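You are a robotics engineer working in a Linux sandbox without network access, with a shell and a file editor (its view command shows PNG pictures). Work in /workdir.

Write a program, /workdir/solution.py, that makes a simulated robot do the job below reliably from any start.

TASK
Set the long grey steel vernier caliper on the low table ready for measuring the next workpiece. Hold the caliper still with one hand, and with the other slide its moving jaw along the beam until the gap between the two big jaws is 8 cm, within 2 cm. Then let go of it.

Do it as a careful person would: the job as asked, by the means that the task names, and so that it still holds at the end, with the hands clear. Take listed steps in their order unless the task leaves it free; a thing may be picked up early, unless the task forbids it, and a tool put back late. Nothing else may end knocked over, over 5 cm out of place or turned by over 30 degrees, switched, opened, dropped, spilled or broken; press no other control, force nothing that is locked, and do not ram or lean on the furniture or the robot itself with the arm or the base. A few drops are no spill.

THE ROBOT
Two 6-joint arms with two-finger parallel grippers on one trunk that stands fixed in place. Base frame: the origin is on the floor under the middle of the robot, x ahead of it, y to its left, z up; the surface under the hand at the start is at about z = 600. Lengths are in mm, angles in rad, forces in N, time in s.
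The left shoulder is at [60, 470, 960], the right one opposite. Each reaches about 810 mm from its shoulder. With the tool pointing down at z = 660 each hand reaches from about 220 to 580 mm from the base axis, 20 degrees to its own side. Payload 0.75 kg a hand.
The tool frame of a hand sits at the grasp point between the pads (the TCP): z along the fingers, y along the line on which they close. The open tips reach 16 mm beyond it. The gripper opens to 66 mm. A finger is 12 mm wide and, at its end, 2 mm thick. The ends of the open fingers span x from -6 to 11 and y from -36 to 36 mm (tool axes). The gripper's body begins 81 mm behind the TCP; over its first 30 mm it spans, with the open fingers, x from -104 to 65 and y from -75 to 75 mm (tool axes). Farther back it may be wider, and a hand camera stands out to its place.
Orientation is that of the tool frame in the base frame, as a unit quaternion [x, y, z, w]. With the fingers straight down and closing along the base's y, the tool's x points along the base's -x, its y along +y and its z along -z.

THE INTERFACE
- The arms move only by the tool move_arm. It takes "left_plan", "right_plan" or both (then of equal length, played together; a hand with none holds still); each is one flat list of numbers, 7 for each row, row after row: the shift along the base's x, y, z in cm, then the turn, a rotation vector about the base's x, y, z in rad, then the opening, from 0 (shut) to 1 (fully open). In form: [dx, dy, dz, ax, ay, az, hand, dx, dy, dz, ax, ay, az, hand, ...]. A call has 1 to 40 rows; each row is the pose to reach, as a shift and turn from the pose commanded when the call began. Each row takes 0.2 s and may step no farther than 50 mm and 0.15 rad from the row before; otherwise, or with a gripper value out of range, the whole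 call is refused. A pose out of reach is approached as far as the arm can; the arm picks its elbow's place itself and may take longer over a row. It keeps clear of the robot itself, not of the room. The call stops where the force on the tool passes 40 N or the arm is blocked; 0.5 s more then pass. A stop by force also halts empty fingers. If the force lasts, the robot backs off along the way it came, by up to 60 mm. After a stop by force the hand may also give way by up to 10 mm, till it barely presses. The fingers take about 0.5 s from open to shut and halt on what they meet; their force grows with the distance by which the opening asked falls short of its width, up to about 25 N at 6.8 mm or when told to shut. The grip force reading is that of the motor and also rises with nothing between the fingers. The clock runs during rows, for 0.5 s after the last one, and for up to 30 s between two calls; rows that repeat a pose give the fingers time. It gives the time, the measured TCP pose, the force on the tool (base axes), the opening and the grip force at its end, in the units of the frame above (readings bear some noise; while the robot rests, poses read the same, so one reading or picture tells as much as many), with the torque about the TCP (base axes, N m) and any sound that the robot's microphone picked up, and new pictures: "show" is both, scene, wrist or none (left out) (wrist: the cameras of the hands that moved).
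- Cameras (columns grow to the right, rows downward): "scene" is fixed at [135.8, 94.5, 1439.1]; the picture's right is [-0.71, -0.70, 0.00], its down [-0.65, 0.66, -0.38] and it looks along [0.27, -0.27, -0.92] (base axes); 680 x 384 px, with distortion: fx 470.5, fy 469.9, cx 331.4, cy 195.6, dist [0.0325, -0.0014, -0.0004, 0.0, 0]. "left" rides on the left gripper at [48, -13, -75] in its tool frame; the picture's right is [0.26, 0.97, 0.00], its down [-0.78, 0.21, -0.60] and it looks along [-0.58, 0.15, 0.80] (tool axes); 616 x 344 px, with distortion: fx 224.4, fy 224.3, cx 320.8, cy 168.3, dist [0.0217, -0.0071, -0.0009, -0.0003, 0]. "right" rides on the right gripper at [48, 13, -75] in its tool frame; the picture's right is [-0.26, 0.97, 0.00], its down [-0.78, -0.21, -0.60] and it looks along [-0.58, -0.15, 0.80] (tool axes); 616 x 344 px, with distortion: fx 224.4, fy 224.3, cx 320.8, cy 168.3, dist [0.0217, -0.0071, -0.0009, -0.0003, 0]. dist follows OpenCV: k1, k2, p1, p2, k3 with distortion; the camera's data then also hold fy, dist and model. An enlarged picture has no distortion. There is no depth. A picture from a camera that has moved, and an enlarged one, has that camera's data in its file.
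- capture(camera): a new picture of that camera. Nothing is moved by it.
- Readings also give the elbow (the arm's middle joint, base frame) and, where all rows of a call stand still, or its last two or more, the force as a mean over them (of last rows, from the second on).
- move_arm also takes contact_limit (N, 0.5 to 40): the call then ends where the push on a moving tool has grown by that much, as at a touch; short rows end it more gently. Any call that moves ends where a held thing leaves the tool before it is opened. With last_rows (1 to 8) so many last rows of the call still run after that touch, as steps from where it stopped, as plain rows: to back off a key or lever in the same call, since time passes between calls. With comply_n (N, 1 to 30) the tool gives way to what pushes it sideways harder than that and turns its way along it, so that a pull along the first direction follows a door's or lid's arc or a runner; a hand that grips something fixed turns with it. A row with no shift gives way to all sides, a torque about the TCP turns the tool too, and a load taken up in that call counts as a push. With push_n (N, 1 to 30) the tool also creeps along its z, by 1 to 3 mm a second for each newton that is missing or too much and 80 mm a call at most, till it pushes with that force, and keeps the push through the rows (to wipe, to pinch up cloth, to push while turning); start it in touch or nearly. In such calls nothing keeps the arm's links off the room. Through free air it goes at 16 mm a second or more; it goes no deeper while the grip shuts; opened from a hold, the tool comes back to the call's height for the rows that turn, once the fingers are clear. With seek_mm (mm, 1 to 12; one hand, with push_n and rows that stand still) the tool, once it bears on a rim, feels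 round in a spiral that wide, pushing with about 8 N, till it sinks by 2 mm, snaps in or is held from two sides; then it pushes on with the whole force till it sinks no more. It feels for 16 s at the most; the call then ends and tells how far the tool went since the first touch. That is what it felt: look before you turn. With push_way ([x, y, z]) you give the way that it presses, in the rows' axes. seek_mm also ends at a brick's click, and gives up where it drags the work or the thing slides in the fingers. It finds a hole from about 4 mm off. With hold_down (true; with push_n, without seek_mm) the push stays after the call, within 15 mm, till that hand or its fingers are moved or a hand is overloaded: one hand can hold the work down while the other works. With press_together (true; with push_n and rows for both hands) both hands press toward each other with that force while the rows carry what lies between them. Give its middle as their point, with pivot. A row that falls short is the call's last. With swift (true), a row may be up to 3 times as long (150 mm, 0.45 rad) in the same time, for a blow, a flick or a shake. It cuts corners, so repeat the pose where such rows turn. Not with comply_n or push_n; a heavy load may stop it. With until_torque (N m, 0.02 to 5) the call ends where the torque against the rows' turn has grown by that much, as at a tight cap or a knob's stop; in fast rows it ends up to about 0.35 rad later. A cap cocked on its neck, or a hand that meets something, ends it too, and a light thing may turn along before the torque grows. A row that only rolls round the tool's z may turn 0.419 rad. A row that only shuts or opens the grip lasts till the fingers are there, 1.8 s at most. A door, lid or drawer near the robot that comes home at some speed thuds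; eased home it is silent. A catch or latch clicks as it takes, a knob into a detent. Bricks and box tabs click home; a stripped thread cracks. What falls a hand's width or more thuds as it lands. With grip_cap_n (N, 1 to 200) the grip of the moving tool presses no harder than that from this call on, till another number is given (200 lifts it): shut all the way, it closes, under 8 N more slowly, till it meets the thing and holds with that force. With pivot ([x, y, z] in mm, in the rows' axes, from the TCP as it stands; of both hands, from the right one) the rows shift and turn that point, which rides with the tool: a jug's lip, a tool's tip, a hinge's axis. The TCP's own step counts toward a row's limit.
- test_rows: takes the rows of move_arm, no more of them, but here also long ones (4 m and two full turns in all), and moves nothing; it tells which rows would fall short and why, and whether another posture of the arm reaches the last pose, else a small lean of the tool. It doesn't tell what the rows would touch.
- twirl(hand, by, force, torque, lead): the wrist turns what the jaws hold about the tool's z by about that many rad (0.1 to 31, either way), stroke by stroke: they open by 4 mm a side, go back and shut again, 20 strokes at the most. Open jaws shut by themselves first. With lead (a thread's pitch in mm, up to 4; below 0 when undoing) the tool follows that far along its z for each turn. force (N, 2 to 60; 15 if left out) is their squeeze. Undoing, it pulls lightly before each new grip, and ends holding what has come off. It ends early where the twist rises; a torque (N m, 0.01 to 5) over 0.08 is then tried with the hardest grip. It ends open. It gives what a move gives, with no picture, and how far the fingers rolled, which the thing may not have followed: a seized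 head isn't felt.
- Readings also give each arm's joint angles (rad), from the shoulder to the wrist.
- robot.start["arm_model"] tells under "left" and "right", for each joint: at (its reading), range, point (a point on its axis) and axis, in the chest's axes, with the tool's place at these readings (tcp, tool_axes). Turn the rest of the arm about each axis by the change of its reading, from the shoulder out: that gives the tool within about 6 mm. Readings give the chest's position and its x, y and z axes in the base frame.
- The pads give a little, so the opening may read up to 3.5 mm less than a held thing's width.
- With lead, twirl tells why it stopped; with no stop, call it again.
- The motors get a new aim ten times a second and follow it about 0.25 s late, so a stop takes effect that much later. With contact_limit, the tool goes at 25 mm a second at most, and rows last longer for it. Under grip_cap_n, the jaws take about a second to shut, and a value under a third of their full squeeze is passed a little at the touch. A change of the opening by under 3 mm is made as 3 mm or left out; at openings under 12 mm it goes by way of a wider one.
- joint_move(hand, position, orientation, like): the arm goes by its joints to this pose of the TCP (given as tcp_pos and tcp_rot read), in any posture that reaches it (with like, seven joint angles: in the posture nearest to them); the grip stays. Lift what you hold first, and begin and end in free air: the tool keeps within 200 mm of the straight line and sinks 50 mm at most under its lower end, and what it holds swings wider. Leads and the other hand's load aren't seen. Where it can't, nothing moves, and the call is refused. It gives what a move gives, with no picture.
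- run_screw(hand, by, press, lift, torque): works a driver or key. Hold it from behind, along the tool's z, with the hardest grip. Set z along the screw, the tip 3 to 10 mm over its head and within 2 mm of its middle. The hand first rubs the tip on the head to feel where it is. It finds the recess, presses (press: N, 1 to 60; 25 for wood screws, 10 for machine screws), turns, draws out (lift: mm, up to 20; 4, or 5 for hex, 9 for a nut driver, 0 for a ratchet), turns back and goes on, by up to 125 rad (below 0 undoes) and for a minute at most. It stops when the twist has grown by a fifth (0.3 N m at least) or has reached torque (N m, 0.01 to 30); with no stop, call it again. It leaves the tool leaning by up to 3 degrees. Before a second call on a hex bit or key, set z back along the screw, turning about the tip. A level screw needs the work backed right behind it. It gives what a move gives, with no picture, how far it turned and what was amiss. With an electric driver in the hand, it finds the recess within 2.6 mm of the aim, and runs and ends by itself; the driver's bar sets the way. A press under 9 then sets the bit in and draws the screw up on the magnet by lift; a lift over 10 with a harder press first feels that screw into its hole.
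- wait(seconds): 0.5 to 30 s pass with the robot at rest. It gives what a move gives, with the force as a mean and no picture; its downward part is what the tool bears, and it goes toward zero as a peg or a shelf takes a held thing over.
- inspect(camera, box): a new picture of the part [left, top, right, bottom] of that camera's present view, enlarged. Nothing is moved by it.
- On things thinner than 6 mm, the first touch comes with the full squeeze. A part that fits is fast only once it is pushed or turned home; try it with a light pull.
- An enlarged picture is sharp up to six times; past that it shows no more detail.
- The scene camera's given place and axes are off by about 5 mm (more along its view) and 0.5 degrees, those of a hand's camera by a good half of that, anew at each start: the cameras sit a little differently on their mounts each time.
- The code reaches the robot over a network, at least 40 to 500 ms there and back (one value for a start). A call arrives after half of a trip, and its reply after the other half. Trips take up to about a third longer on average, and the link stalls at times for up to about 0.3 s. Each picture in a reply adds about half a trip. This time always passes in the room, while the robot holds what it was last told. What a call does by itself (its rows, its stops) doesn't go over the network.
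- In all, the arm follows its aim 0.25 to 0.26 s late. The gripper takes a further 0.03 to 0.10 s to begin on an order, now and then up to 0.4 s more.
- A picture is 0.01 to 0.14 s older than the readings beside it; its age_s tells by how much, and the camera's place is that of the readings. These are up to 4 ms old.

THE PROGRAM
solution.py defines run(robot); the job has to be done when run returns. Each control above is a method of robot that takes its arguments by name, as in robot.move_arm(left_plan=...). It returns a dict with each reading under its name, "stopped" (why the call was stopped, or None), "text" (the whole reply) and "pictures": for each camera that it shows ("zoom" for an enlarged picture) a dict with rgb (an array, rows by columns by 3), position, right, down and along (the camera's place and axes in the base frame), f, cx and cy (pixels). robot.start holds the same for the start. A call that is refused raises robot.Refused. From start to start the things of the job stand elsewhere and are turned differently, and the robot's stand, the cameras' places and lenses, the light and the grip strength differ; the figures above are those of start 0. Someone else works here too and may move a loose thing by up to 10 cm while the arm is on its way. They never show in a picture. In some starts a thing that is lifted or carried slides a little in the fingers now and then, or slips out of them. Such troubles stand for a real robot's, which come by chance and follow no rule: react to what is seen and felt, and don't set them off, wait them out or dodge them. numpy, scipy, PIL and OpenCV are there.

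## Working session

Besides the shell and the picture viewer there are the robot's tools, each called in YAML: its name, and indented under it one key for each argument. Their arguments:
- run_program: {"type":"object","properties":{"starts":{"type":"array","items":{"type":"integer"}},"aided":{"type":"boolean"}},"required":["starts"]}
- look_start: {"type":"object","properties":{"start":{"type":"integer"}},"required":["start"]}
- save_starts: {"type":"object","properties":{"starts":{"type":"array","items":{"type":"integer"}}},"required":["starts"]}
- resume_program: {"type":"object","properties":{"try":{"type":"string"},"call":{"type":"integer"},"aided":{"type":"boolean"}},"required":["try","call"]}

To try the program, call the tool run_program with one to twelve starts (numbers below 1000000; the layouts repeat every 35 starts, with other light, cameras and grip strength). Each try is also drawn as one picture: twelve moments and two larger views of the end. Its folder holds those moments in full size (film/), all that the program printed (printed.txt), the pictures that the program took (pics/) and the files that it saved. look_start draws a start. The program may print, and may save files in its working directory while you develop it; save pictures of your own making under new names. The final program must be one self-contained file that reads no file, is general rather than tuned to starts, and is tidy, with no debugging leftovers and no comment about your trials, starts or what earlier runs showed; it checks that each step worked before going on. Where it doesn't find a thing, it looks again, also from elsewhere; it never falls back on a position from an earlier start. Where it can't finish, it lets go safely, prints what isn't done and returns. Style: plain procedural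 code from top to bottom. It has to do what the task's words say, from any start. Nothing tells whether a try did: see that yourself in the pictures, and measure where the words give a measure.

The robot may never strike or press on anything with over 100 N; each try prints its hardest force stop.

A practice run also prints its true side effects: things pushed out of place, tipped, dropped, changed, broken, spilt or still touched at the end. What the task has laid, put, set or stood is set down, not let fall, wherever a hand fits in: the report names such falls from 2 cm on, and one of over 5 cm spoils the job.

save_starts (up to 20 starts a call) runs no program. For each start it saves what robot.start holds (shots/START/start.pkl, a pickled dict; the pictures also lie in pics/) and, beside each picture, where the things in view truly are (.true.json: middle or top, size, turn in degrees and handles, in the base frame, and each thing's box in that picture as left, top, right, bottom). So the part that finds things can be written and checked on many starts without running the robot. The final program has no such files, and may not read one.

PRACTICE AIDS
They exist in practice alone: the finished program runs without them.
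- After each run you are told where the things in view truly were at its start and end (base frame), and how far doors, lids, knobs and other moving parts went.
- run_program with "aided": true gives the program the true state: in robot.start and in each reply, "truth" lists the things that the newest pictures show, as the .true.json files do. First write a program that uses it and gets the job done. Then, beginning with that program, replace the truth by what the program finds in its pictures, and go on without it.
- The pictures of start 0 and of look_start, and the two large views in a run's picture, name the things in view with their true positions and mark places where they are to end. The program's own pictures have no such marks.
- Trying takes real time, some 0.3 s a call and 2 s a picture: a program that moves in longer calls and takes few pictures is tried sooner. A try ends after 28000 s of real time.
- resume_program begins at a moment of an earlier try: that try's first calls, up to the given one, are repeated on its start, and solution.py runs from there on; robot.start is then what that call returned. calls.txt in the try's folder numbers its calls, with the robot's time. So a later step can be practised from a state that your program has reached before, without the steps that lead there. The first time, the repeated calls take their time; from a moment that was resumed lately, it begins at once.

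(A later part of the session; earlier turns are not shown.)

```bash
cd /workdir; wc -l dev/src.py; cat dev/src.py
```

```text
702 dev/src.py
"""Open a vernier caliper to 8 cm: one hand holds the beam, the other draws the slider along it.

Lengths are in mm. The caliper's frame has its origin under the head end of the beam, u along the
beam toward the tail and v to the left of that. A place is (x, y, yaw) of this frame on the table.
"""
from collections import namedtuple
from itertools import product
import pickle  # dbg

import cv2
import numpy as np
from scipy.ndimage import gaussian_filter1d, map_coordinates
from scipy.spatial.transform import Rotation

GOAL_GAP, GAP_SLACK = 80.0, 10.0
TABLE_Z = 600.0
UP = np.array([0.0, 0.0, 1.0])
LOG = []  # dbg


def dbg(*a):  # dbg
    with open('dbg.txt', 'a') as f: print('   ', *[np.round(x, 1) if isinstance(x, (np.ndarray, float)) else x for x in a], file=f)  # dbg
def dbg_fit(f):  # dbg
    return None if f is None else (f.origin.round(1).tolist(), np.degrees(Rotation.from_matrix(f.axes).as_euler('ZXY')).round(1).tolist(), 'gap %.1f match %.2f n %d' % (f.gap, f.match, f.count))  # dbg
def dbg_truth(r):  # dbg
    T = {t['name']: t for t in r.get('truth', [])}  # dbg
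    c = T.get('long vernier caliper')  # dbg
    if c:  # dbg
        a = np.radians(c['yaw'])  # dbg
        return 'TRUE', (np.array(c['centre'][:2]) - 154 * np.array([np.cos(a), np.sin(a)]) + 19.3 * np.array([-np.sin(a), np.cos(a)])).round().tolist(), c['yaw'], 'tilt', c['tilt'], c['foot_top_z'], T.get('long vernier caliper slider', {}).get('now')  # dbg
    return ''  # dbg
def box(u0, u1, v0, v1):
    return [(u0, v0), (u1, v0), (u1, v1), (u0, v1)]


# The shut caliper: outline, bottom and top of each part, and whether it rides on the slider.
PARTS = [
    (box(0, 308, -8.6, 8.6), 2, 7, 0),                                             # beam
    ([(0, -8.6), (2.3, -49.5), (14, -75.3), (19, -75.3), (19, -8.6)], 0, 7, 0),    # fixed big jaw
    (box(7.5, 19, 8.6, 21), 1, 5, 0),
    ([(19, 21), (26.5, 21), (25.3, 27.5), (20.5, 36), (19, 36)], 1, 4, 0),         # fixed small jaw
    (box(19, 73, -21.5, 14.7), 0, 6, 1),                                           # slider
    ([(19, -21.5), (19, -75.3), (24, -75.3), (35.8, -49.5), (38, -21.5)], 1, 6, 1),  # moving big jaw
    (box(19, 31, 14.7, 20.7), 1, 6, 1),
    ([(11.7, 15.5), (19, 15.5), (19, 37), (18, 37), (13.2, 27.5)], 4, 6, 1),       # moving small jaw
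    (box(52, 68, -29, -21.5), 2, 6, 1),                                            # thumb pad
    (box(84.3, 99, -21.3, 14.7), 0, 6, 1),                                         # rear block
]
MIDDLE_U, TAIL_U, BEAM_WIDTH = 154.0, 289.0, 17.2
BLOCK_U, BLOCK_V, BLOCK_WIDTH = 91.6, -3.3, 36.0    # the slider is held here, clear of the lock screw

# The robot: links, joint limits, the shelf that carries the arms, and a hand as balls (x, y, z, radius).
SHOULDER = {'left': np.array([60.0, 470.0, 960.0]), 'right': np.array([60.0, -470.0, 960.0])}
UPPER_ARM, FOREARM, WRIST_TO_TCP, TCP_TO_TIP, FULL_OPENING = 305.9, 300.0, 199.8, 16.0, 66.0
LOWEST_UPPER_ARM, ROLL_LIMIT = 0.152, 3.05
SHELF_X, SHELF_BOTTOM = 172.0, 768.0
HAND_BALLS = np.array([(0, 20, -5, 14), (0, -20, -5, 14), (0, 28, -45, 24), (0, -28, -45, 24),
                       (0, 53, -90, 29), (0, -53, -90, 29), (0, 20, -95, 30), (0, -20, -95, 30),
                       (48, 0, -78, 22), (-84, 0, -117, 32), (-40, 0, -120, 25), (0, 0, -130, 34),
                       (0, 0, -165, 32), (0, 0, -200, 35)], float)
FOREARM_BALLS = np.array([(40, 38), (80, 38), (120, 34), (170, 28), (220, 28), (270, 34)], float)
RADII = np.r_[HAND_BALLS[:, 3], FOREARM_BALLS[:, 1]]
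FINGER = np.array([(-9, -3, 18), (9, -3, 18), (9, 5, 18), (-9, 5, 18), (-20, -1, -55), (22, 0, -55),
                   (22, 45, -50), (-25, 45, -55), (22, 22, -25)], float)
LOW, HOVER = 22.0, 50.0    # heights of the fingertips: just clear of the caliper, and for a first look

LEAST_ROOM, AMPLE_ROOM = 16.0, 32.0
ROUNDS = 14

Fit = namedtuple('Fit', 'origin axes gap match count')
Grip = namedtuple('Grip', 'hand u v width pitch roll flip')


class Setback(Exception):
    """A step did not work out; the hands let go and the job is taken up from a fresh look."""


# ---------------------------------------------------------------- geometry of the arms

def turn(axis, angle):
    """Rotation matrices about x, y or z (0, 1, 2), for one angle or an array of them."""
    angle = np.asarray(angle, float)
    i, j = (axis + 1) % 3, (axis + 2) % 3
    m = np.zeros(angle.shape + (3, 3))
    m[..., axis, axis] = 1
    m[..., i, i] = m[..., j, j] = np.cos(angle)
    m[..., j, i], m[..., i, j] = np.sin(angle), -np.sin(angle)
    return m


def wrap(angle):
    return (angle + np.pi) % (2 * np.pi) - np.pi


def turn_between(start, end):
    return Rotation.from_matrix(end @ start.T).as_rotvec()


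def arm_angles(hand, pos, axes):
    """Heading, slopes of upper arm and forearm, and the three wrist angles of a tool pose."""
    x, y, z = np.moveaxis(pos - WRIST_TO_TCP * axes[..., 2] - SHOULDER[hand], -1, 0)
    heading, out = np.arctan2(y, x), np.hypot(x, y)
    far = np.hypot(out, z)
    bend = np.arccos(np.clip((UPPER_ARM ** 2 + far ** 2 - FOREARM ** 2) / (2 * UPPER_ARM * far), -1, 1))
    upper = np.arctan2(z, out) + bend
    fore = np.arctan2(z - UPPER_ARM * np.sin(upper), out - UPPER_ARM * np.cos(upper))
    a = turn(1, fore) @ turn(2, -heading) @ axes
    return np.stack([heading, upper, fore, np.arctan2(a[..., 1, 2], -a[..., 2, 2]),
                     np.arccos(np.clip(a[..., 0, 2], -1, 1)), np.arctan2(a[..., 0, 1], -a[..., 0, 0])], -1)


def tool_pose(hand, q):
    upper, fore = turn(2, q[0]) @ turn(1, -q[1]), turn(2, q[0]) @ turn(1, -q[2])
    axes = fore @ turn(0, q[3]) @ turn(1, q[4]) @ turn(0, q[5]) @ turn(1, np.pi / 2)
    return SHOULDER[hand] + UPPER_ARM * upper[:, 0] + FOREARM * fore[:, 0] + WRIST_TO_TCP * axes[:, 2], axes


def arm_balls(hand, pos, axes):
    q = arm_angles(hand, pos, axes)
    along = (turn(2, q[..., 0]) @ turn(1, -q[..., 2]))[..., None, :, 0]
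    balls = pos[..., None, :] + HAND_BALLS[:, :3] @ axes.swapaxes(-1, -2)
    return np.concatenate([balls, balls[..., -1:, :] - FOREARM_BALLS[:, :1] * along], -2)


def shelf_room(pos, axes):
    balls = pos[..., None, :] + HAND_BALLS[:, :3] @ axes.swapaxes(-1, -2)
    gaps = np.hypot(np.maximum(balls[..., 0] - SHELF_X, 0), np.maximum(SHELF_BOTTOM - balls[..., 2], 0))
    return (gaps - HAND_BALLS[:, 3]).min(-1)


def off_shelf(pos, axes):
    """The tool pose, moved ahead as far as it takes to clear the shelf."""
    for _ in range(5):
        pos = pos + [max(12 - shelf_room(pos, axes), 0), 0, 0]
    return pos, axes


def room(hand, pos, axes):
    """About how many mm a tool pose lies within the arm's reach, joint limits and the shelf."""
    q = arm_angles(hand, pos, axes)
    x, y, z = np.moveaxis(pos - WRIST_TO_TCP * axes[..., 2] - SHOULDER[hand], -1, 0)
    drop = z - UPPER_ARM * np.sin(LOWEST_UPPER_ARM)
    reach = UPPER_ARM * np.cos(LOWEST_UPPER_ARM) + np.sqrt(np.maximum(FOREARM ** 2 - drop ** 2, 0))
    return np.min([reach - np.hypot(x, y), shelf_room(pos, axes), 100 * (ROLL_LIMIT - np.abs(q[..., 5])),
                   100 * (q[..., 4] - 0.1), 100 * (2.2 - np.abs(q[..., 3]))], 0)


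def frame(place):
    return np.concatenate([place[..., :2], place[..., 2:] * 0 + TABLE_Z], -1), turn(2, place[..., 2])


def place_of(fit):
    return np.r_[fit.origin[:2], np.arctan2(fit.axes[1, 0], fit.axes[0, 0])]


def grip_pose(origin, axes, grip, lift=0.0):
    """The tool pose of a grip across the beam, with the fingertips `lift` above the table."""
    facing = np.diag([-1.0, 1, -1] if grip.flip else [1.0, -1, -1])
    tool = axes @ turn(0, grip.roll) @ turn(1, grip.pitch) @ facing
    lean = np.sin(grip.pitch)
    tip = origin + axes @ [grip.u - 6 * lean, grip.v, 6 * abs(lean)] + lift * UP
    return tip - TCP_TO_TIP * tool[..., 2], tool


def grip_room(place, grip):
    return np.minimum(*[room(grip.hand, *grip_pose(*frame(place), grip, lift)) for lift in (0, LOW)])


# ---------------------------------------------------------------- seeing the caliper

def outline(gap, step):
    """Rows of u, v, outward normal, bottom, top and 'rides on the slider' round the silhouette."""
    shapes = [np.float32(shape) + np.float32([gap * rides, 0]) for shape, _, _, rides in PARTS]
    rows = []
    for shape, (_, bottom, top, rides) in zip(shapes, PARTS):
        for a, b in zip(shape, np.roll(shape, -1, 0)):
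            length = np.linalg.norm(b - a)
            normal = np.array([b[1] - a[1], a[0] - b[0]]) / length
            count = int((length - 2) // step) + 1 if length > 4 else 0
            for s in (np.arange(count) - (count - 1) / 2) * step + length / 2:
                p = a + (b - a) * s / length
                beside = [tuple(map(float, p + d * normal)) for d in (1, 4.5)]
                if all(cv2.pointPolygonTest(other, q, False) < 0 for other in shapes for q in beside):
                    rows.append([*p, *normal, bottom, top, rides])
    return np.array(rows)


def project(pic, points):
    d = points - pic['position']
    depth = np.maximum(d @ pic['along'], 1.0)
    x, y = d @ pic['right'] / depth, d @ pic['down'] / depth
    if 'dist' in pic:
        k1, k2, p1, p2, k3 = pic['dist']
        r = np.minimum(x * x + y * y, 4.0)
        gain = 1 + r * (k1 + r * (k2 + r * k3))
        x, y = x * gain + 2 * p1 * x * y + p2 * (r + 2 * x * x), y * gain + p1 * (r + 2 * y * y) + 2 * p2 * x * y
    return np.stack([pic['cx'] + pic['f'] * x, pic['cy'] + pic.get('fy', pic['f']) * y], -1)


def read_picture(pic, fingers=None):
    """Adds `warmth` (low on steel, high on table and floor) and `clear` (not behind the fingers)."""
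    logs = np.log(cv2.GaussianBlur(pic['rgb'].astype(np.float32), (0, 0), 0.7) + 6)
    clear = np.zeros(logs.shape[:2], np.float32)
    clear[2:-2, 2:-2] = 1
    if fingers is not None:
        pos, axes, width = fingers
        for side in (-1, 1):
            corners = project(pic, pos + ((FINGER + [0, width / 2, 0]) * [1, side, 1]) @ axes.T)
            cv2.fillConvexPoly(clear, cv2.convexHull(corners.astype(np.int32)), 0)
    return dict(pic, warmth=logs[..., 0] - logs[..., 2], clear=clear)


def from_above(pic, image, xs, ys, z):
    """An image of that picture, resampled on a level grid: rows go along y, columns along x."""
    grid = np.stack([*np.meshgrid(xs, ys), np.full((len(ys), len(xs)), z)], -1)
    return cv2.remap(image, project(pic, grid).astype(np.float32), None, cv2.INTER_LINEAR)


def search(pic, points, centre, span, yaws, cell):
    """Scores the outline at each yaw with its middle within `span` of `centre`; best places first."""
    pad, half = int(180 / cell), int(span / cell)
    steps = np.arange(-half - pad, half + pad + 1) * cell
    grid = (centre[0] + steps, centre[1] + steps, TABLE_Z + 4)
    clear = cv2.erode(from_above(pic, pic['clear'], *grid), np.ones((3, 3)))
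    gy, gx = np.gradient(cv2.GaussianBlur(from_above(pic, pic['warmth'], *grid), (0, 0), 1.0))
    gx, gy = [cv2.GaussianBlur(g * clear / np.sqrt(gx * gx + gy * gy + 0.04 ** 2), (0, 0), 1.0) for g in (gx, gy)]
    size, found = 2 * half + 1, []
    for yaw in yaws:
        t = turn(2, yaw)[:2, :2]
        cells = np.rint((points[:, :2] - [MIDDLE_U, 0]) @ t.T / cell).astype(int) + pad
        score = np.zeros((size, size), np.float32)
        for (i, j), (nx, ny) in zip(cells, np.float32(points[:, 2:4] @ t.T)):
            score += nx * gx[j:j + size, i:i + size] + ny * gy[j:j + size, i:i + size]
        j, i = np.unravel_index(score.argmax(), score.shape)
        found.append((score[j, i], np.r_[centre[:2] + steps[[i + pad, j + pad]] - MIDDLE_U * t[:, 0], yaw]))
    return [place for _, place in sorted(found, key=lambda item: -item[0])]


def find_edges(pic, origin, axes, points, span):
    """For each outline point: its place and normal, and the offset and height of the colour step."""
    normals = points[:, 2:4] @ axes[:, :2].T
    places = origin + points[:, :2] @ axes[:, :2].T
    side_shows = ((pic['position'] - places) * normals).sum(1) > 0
    places = places + np.where(side_shows, points[:, 4], points[:, 5])[:, None] * axes[:, 2]
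    offsets = np.arange(-span - 2, span + 2.01, 0.25)
    pixels = project(pic, places[:, None] + offsets[:, None] * normals[:, None])
    at = [pixels[..., 1], pixels[..., 0]]
    clear = map_coordinates(pic['clear'], at, order=0) > 0
    profile = gaussian_filter1d(map_coordinates(pic['warmth'], at, order=1, mode='nearest'), 2.0, axis=1)
    slope = np.gradient(profile, axis=1) * clear * np.exp(-0.5 * (offsets / (1.2 * span)) ** 2)
    best, rows = 8 + slope[:, 8:-8].argmax(1), np.arange(len(points))
    height = profile[rows, best + 7] - profile[rows, best - 7]
    return places, normals, offsets[best], height, clear[:, np.abs(offsets) <= 2].all(1)


def refine(pic, origin, axes, gap, tilt):
    """Fits pose and gap to the picture's edges. `tilt` is how far the camera may be off, in rad."""
    prior = np.array([20, 20, 2, tilt, tilt, 0.2, 2]) ** -2.0
    total, points, first_gap = np.zeros(7), outline(gap, 2.0), gap
    for span in (9, 6, 4, 3, 2, 2):
        moved = points + np.outer(points[:, 6], np.eye(7)[0] * (gap - first_gap))
        places, normals, offset, height, seen = find_edges(pic, origin, axes, moved, span)
        if seen.sum() < 25:
            return Fit(origin, axes, gap, 0.0, 0)
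        sight = np.cross(np.cross(axes[:, 2], normals), places + offset[:, None] * normals - pic['position'])
        sight /= np.linalg.norm(sight, axis=1)[:, None]
        miss = (sight * (pic['position'] - places)).sum(1)
        centre = places[seen].mean(0)
        jac = np.c_[sight, np.cross(places - centre, sight), sight @ axes[:, 0] * points[:, 6]]
        step = np.zeros(7)
        for _ in range(6):
            weight = seen * np.clip(height / 0.2, 0, 1) ** 2 / (1 + (4 * (miss - jac @ step) / span) ** 2) ** 2
            step = np.linalg.solve(jac.T @ (jac * weight[:, None]) + np.diag(prior),
                                   jac.T @ (weight * miss) - prior * total)
        t = Rotation.from_rotvec(step[3:6]).as_matrix()
        origin, axes, gap = centre + t @ (origin - centre) + step[:3], t @ axes, max(gap + step[6], 0.0)
        total += step
    good = seen & (height > 0.1) & (np.abs(offset) < 1.6)
    return Fit(origin, axes, gap, good.sum() / seen.sum(), int(good.sum()))


def likely_gap(pic, origin, axes):
    points = outline(0, 2.0)
    points = points[(points[:, 6] == 1) & (points[:, 0] > 19.5)]
    scores = []
    for gap in range(0, 201, 2):
        _, _, offset, height, seen = find_edges(pic, origin + gap * axes[:, 0], axes, points, 3)
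        scores.append((seen * np.clip(height, 0, 0.25) * (1 - np.abs(offset) / 5)).sum())
    return 2.0 * np.argmax(scores)


def find_anywhere(pic, tilt):
    """The best fit on the whole table, whatever the gap."""
    points = outline(0, 3.0)
    places = search(pic, points[points[:, 6] == 0], np.array([380.0, 0.0]), 330, np.radians(range(0, 360, 2)), 3.0)
< truncated lines 298-414 >
....2, 0.4, 0.6, 0.8))
    order = np.argsort(-merit)[:min(300, np.isfinite(merit).sum())]
    best = (-np.inf, None, None)
    for value, grip in sorted(choices, key=lambda choice: -choice[0])[:150] if len(order) else []:
        way = np.array([between(place, goals[order], share) for share in (0.25, 0.5, 0.75, 1.0)])
        spares = grip_room(way, grip).min(0)
        rolls = arm_angles(grip.hand, *grip_pose(*frame(way), grip))[..., 5]
        first_roll = arm_angles(grip.hand, *grip_pose(*frame(place), grip))[5]
        unbroken = np.abs(np.diff(rolls, axis=0, prepend=first_roll)).max(0) < np.pi
        total = value + merit[order] + 0.5 * np.minimum(spares - AMPLE_ROOM, 0)
        total = np.where((spares >= LEAST_ROOM) & unbroken, total, -np.inf)
        if total.max() > best[0]:
            best = (total.max(), grip, goals[order[total.argmax()]])
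    return best[1:]


def plan_reach(place, gap, home, table, failed_places, failed_grips):
    """The shift to a place near home where both hands reach well, or the first part of the way there."""
    goals = places_around(place, range(-180, 181, 15), range(-130, 131, 10))
    goals = goals[misfit(goals, gap, table) == 0]
    merit = plan_job(goals, gap, LEAST_ROOM + 4)[0] - 0.3 * distance(goals, home)
    merit -= 20 * sum(distance(goals, old) < 40 for old in failed_places)
    for share in (1.0, 0.6, 0.3):
        stops = between(place, goals, share)
        safe = misfit(stops, gap, table) == 0
        grip, goal = plan_shift(place, gap, stops[safe], merit[safe], table, failed_grips)
        if grip is not None:
            return grip, goal
    raise Setback('there is no way to bring the caliper within reach of both hands')


# ---------------------------------------------------------------- moving

def pose(state, hand):
    return np.array(state[hand + '_tcp_pos']), Rotation.from_quat(state[hand + '_tcp_rot']).as_matrix()


def play(robot, state, plans):
    """Runs the rows of one hand or both and keeps the readings in `state`."""
    try:
        reply = robot.move_arm(**{hand + '_plan': np.ravel(rows).tolist() for hand, rows in plans.items()})
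    except robot.Refused as reason:
        raise Setback('a move was refused: %s' % reason)
    state.update(reply)
    for hand in plans:  # dbg
        dbg(' ', reply['t'], hand, 'd', np.array(plans[hand][-1][:3]) * 10, np.degrees(plans[hand][-1][3:6]), '->', pose(reply, hand)[0], 'F', reply[hand + '_ft_force'], 'w', reply[hand + '_width'], dbg_truth(reply), *[k + ': ' + str(v) for k, v in reply.items() if 'reach' in k or 'left the' in k], reply['stopped'] or '')  # dbg
    if reply['stopped']:
        raise Setback('a move was stopped: %s' % reply['stopped'])
    if 'out of reach' in reply['text']:
        raise Setback('a pose was out of reach')


def nudge(robot, state, hand, shift, opening, spin=(0, 0, 0), pace=10.0):
    count = int(max(np.linalg.norm(shift) / pace, np.linalg.norm(spin) * 200 / pace)) + 1
    shares = np.minimum(np.arange(1, count + 2) / count, 1)
    play(robot, state, {hand: [[*(s * np.array(shift) / 10), *(s * np.array(spin)), opening] for s in shares]})


def travel(robot, state, goals, opening):
    """Takes hands through free air to the given arm angles, rolling the wrist early on."""
    starts = {hand: arm_angles(hand, *pose(state, hand)) for hand in goals}
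    count = int(max(np.abs(goals[hand] - starts[hand]) @ [16, 16, 12, 12, 12, 0] for hand in goals)) + 2
    count = max(count, *[int(abs(goals[hand][5] - starts[hand][5]) * 16) for hand in goals])
    count += count // 4
    shares = np.linspace(0, 1, count + 1)[:, None] * [1, 1, 1, 1, 1, 1.4]
    paths = {}
    for hand, start in starts.items():
        poses = [tool_pose(hand, q) for q in start + np.minimum(shares, 1) * (goals[hand] - start)]
        paths[hand] = poses[:1] + [off_shelf(*p) for p in poses[1:]]
    for first in range(0, count, 38):
        plans = {}
        for hand, path in paths.items():
            (pos, axes), ahead = path[first], path[first + 1:first + 39]
            plans[hand] = [[*(p - pos) / 10, *turn_between(axes, a), opening] for p, a in ahead + ahead[-1:]]
        play(robot, state, plans)


def steer(robot, state, hand, pos, axes, opening, tries, pace=10.0):
    """Corrects the soft arm by its readings until the tool is at the pose; returns the miss."""
    for _ in range(tries):
        at, facing = pose(state, hand)
        spin = turn_between(facing, axes)
        if np.linalg.norm((pos - at) * [1, 1, 0.5]) < 2 and np.linalg.norm(spin) < 0.02:
            break
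        nudge(robot, state, hand, pos - at, opening, spin, pace)
    return np.linalg.norm(pos - pose(state, hand)[0])


def stand_back(robot, state):
    """Lets go, lifts the hands and takes them out to the sides."""
    for hand in sorted(SHOULDER, key=lambda hand: -state[hand + '_width']):
        pos, axes = pose(state, hand)
        if pos[2] < TABLE_Z + TCP_TO_TIP + HOVER - 10:
            opening = min(state[hand + '_width'] + 26, FULL_OPENING) / FULL_OPENING
            nudge(robot, state, hand, (0, 0, 0), opening)
            for lift in (LOW + 8, HOVER + 5):
                above = np.r_[pos[:2], max(TABLE_Z + TCP_TO_TIP + lift, pos[2])]
                steer(robot, state, hand, *(off_shelf(above, axes) if lift > HOVER else (above, axes)), opening, 1)
    goals = {}
    for hand, shoulder in SHOULDER.items():
        goals[hand] = arm_angles(hand, np.array([400.0, 0.8 * shoulder[1], 820.0]), turn(1, np.pi))
        goals[hand][5] = np.clip(arm_angles(hand, *pose(state, hand))[5], -2.6, 2.6)
    travel(robot, state, goals, 1.0)


# ---------------------------------------------------------------- the steps of the job

def hand_picture(robot, state, hand):
    reply = robot.capture(camera=hand)
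    LOG.append((hand, reply['pictures'][hand], pose(state, hand), state[hand + '_width'], reply.get('truth')))  # dbg
    return read_picture(reply['pictures'][hand], (*pose(state, hand), state[hand + '_width']))


def scene_look(robot):
    pic = read_picture(robot.capture(camera='scene')['pictures']['scene'])
    fit = find_anywhere(pic, 0.005)
    corners = project(pic, fit.origin + np.array(box(-25, 333, -100, 60)) @ fit.axes[:, :2].T)
    size = np.array(pic['rgb'].shape[1::-1])
    low = np.clip(corners.min(0), 0, size - 40)
    high = np.clip(corners.max(0), low + 40, size)
    reply = robot.inspect(camera='scene', box=[int(n) for n in (*low, *high)])
    LOG.append(('scene', pic['rgb'], reply['pictures']['zoom'], fit))  # dbg
    dbg('scene', dbg_fit(fit), dbg_truth(reply))  # dbg
    return pic, refine(read_picture(reply['pictures']['zoom']), fit.origin, fit.axes, fit.gap, 0.005)


def hand_look(robot, state, hand):
    travel(robot, state, {hand: arm_angles(hand, SHOULDER[hand] * [0, 0.2, 0] + [350, 0, 820], turn(1, -2.9))}, 1.0)
    pic = hand_picture(robot, state, hand)
    stand_back(robot, state)
    return pic, find_anywhere(pic, 0.05)


def survey(robot, state):
    """Finds the caliper and the free table with the scene camera, or failing that with a hand's."""
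    for camera in ('scene', 'right', 'left'):
        pic, fit = scene_look(robot) if camera == 'scene' else hand_look(robot, state, camera)
        dbg('found', camera, dbg_fit(fit))  # dbg
        if fit.match > 0.55 and fit.count > 180:
            return fit, bare_table(pic, fit)
    raise Setback('the caliper was not found')


def sight(robot, state, grip, expected):
    """The caliper as the hand's own camera sees it, which takes out the arm's errors."""
    pic = hand_picture(robot, state, grip.hand)
    fit = refine(pic, expected.origin, expected.axes, expected.gap, 0.07)
    dbg('sight', dbg_fit(fit))  # dbg
    place = place_of(expected)
    middle = expected.origin + MIDDLE_U * expected.axes[:, 0]
    if fit.match < 0.85:
        place = search(pic, outline(expected.gap, 3.0), middle, 30, place[2] + np.radians(range(-8, 9)), 2.0)[0]
        other = refine(pic, *frame(place), expected.gap, 0.07)
        dbg('search', dbg_fit(other))  # dbg
        fit = other if other.count > 1.1 * fit.count else fit
    LOG.append(('fit', grip, expected, fit))  # dbg
    if fit.match < 0.5:
        raise Setback('the caliper is not where it was seen')
    return fit


def aim(fit, grip):
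    """The tool pose for a grip on the sighted caliper, eased toward the planned lean if reach is short."""
    yaw, roll, _ = Rotation.from_matrix(fit.axes).as_euler('ZXY')
    spot = fit.origin + fit.axes @ [grip.u, grip.v, 0]
    for share in (1.0, 0.6, 0.3, 0.0):
        axes = turn(2, yaw) @ turn(0, share * np.clip(roll, -0.1, 0.1))
        pos, tool = grip_pose(spot, axes, grip._replace(u=0, v=0))
        if room(grip.hand, pos, tool) > 6:
            return pos, tool
    raise Setback('the caliper is out of reach')


def holds(state, grip):
    return abs(state[grip.hand + '_width'] - grip.width) < 4.5 and state[grip.hand + '_finger_force'] > 8


def grasp(robot, state, grip, fit):
    """Comes down astride the caliper until the fingertips touch the table, and shuts. Returns the last sight."""
    hand, opening = grip.hand, min(grip.width + 26, FULL_OPENING) / FULL_OPENING
    dbg('GRASP', hand, grip.u, np.degrees(grip[4:6]), grip.flip)  # dbg
    travel(robot, state, {hand: arm_angles(hand, *grip_pose(*frame(place_of(fit)), grip, HOVER))}, opening)
    fit = sight(robot, state, grip, fit)
    pos, axes = aim(fit, grip)
    for lift in (LOW + 5, LOW - 4):
        steer(robot, state, hand, pos + lift * UP, axes, opening, 1)
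    fit = sight(robot, state, grip, fit)
    pos, axes = aim(fit, grip)
    stalls, pushes = 0, []
    while stalls < 2 and pose(state, hand)[0][2] > pos[2] - 6:
        at, facing = pose(state, hand)
        pushes.append(state[hand + '_ft_force'][2])
        gain, step = (0.8, 3.5) if at[2] > pos[2] + 6.5 else (0.0, 2.0)
        nudge(robot, state, hand, [*gain * (pos - at)[:2], -step], opening, gain * turn_between(facing, axes))
        stalls = stalls + 1 if at[2] - pose(state, hand)[0][2] < 0.5 * step else 0
        if stalls and state[hand + '_ft_force'][2] > np.median(pushes) + 4:
            break
    # Fingertips that bear on the table would stick to it as they shut, so the push is taken off first.
    nudge(robot, state, hand, np.clip((state[hand + '_ft_force'][2] + 1) / 2.3, 3, 9) * UP, opening)
    fit = sight(robot, state, grip, fit)
    miss = fit.axes.T @ (pose(state, hand)[0] - aim(fit, grip)[0])
    dbg('miss', miss, np.degrees(fit.axes.T @ turn_between(aim(fit, grip)[1], pose(state, hand)[1])), 'stalls', stalls)  # dbg
    if abs(miss[0]) > (7 if grip.width == BLOCK_WIDTH else 12) or abs(miss[1]) > 9:
        raise Setback('the fingers did not come down astride the caliper')
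    state['touched'] = True
    play(robot, state, {hand: [[0] * 7] * 3})
    if not holds(state, grip):
        raise Setback('the grip missed')
    return fit


def carry(robot, state, grip, poses, others=()):
    """Takes the shut hand through poses just above the table, watching every grip."""
    for pos, axes in poses:
        steer(robot, state, grip.hand, pos, axes, 0, 1, pace=6.0)
        if not all(holds(state, g) for g in (grip, *others)):
            raise Setback('a grip was lost')


def shift(robot, state, grip, fit, goal):
    """Draws the caliper over the table to another place."""
    place = place_of(fit)
    grasp(robot, state, grip, fit)
    pos, axes = pose(state, grip.hand)
    origin, start = frame(place)
    count = int(distance(place, goal) / 20) + 1
    frames = [frame(between(place, goal, share)) for share in [*np.arange(1, count + 1) / count, 1]]
    carry(robot, state, grip, [(o + a @ start.T @ (pos - origin) + 4 * UP, a @ start.T @ axes) for o, a in frames])


def set_gap(robot, state, hold, slide, fit):
    """Holds the beam by its tail and draws the slider to the wanted gap."""
    grasp(robot, state, hold, fit)
    seen = grasp(robot, state, slide, fit)
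    pos, axes = pose(state, slide.hand)
    anchor = pose(state, hold.hand)[0]
    along = turn(2, place_of(seen)[2])[:, 0]
    way = GOAL_GAP - fit.gap
    count = int(abs(way) / 20) + 1
    for share in [*np.arange(1, count + 1) / count, 1]:
        given = (pose(state, hold.hand)[0] - anchor) @ along
        carry(robot, state, slide, [(pos + (share * way + given) * along + 2 * UP, axes)], [hold])
    robot.capture(camera='scene')  # dbg


def run(robot):
    state = dict(robot.start, touched=False)
    home, failed_places, failed_grips = None, [], []
    for rounds_left in range(ROUNDS, -1, -1):
        gap = grip = pair = None
        try:
            stand_back(robot, state)
            fit, table = survey(robot, state)
            place, gap = place_of(fit), fit.gap
            home = home if state['touched'] else place
            is_set = abs(gap - GOAL_GAP) <= GAP_SLACK
            if rounds_left == 0 or is_set and distance(place, home) < 30:
                break
            if is_set:
                goals = places_around(home, range(-60, 61, 10), range(-30, 31, 6))
                goals = goals[misfit(goals, gap, table) <= misfit(home, gap, table)]
                grip, goal = plan_shift(place, gap, goals, -distance(goals, home), table, failed_grips)
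                if grip is None or distance(goal, home) > distance(place, home) - 12:
                    break
                print('Putting the caliper back in its place.')
                dbg('goal', goal * [1, 1, 57.3], 'dist', float(distance(place, goal)), 'left', float(distance(goal, home)))  # dbg
                shift(robot, state, grip, fit, goal)
                continue
            if sum(distance(place, old) < 25 for old in failed_places) < 2:
                pair = plan_job(place[None], gap, LEAST_ROOM - 4 * state['touched'])[1][0]
            if pair is not None:
                print('Holding the beam and sliding the jaw from a gap of %.0f mm.' % gap)
                set_gap(robot, state, *pair, fit)
                continue
            grip, goal = plan_reach(place, gap, home, table, failed_places, failed_grips)
            print('Drawing the caliper to where both hands reach it.')
            dbg('goal', goal * [1, 1, 57.3], 'dist', float(distance(place, goal)))  # dbg
            shift(robot, state, grip, fit, goal)
        except Setback as trouble:
            print('Setback: %s.' % trouble)
            dbg('SETBACK', trouble)  # dbg
            failed_places += [place] if pair else []
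            failed_grips += [grip] if grip else []
    if gap is None:
        print('Not done: the gap could not be checked.')
    elif abs(gap - GOAL_GAP) > 20:
        print('Not done: the gap is %.0f mm instead of %.0f mm.' % (gap, GOAL_GAP))
    else:
        print('Done: the gap is %.0f mm and the hands are clear.' % gap)
    dbg('from home', float(distance(place, home)))  # dbg
    pickle.dump([tuple(tuple(x) if isinstance(x, (Fit, Grip)) else x for x in e) for e in LOG], open('log.pkl', 'wb'))  # dbg
```

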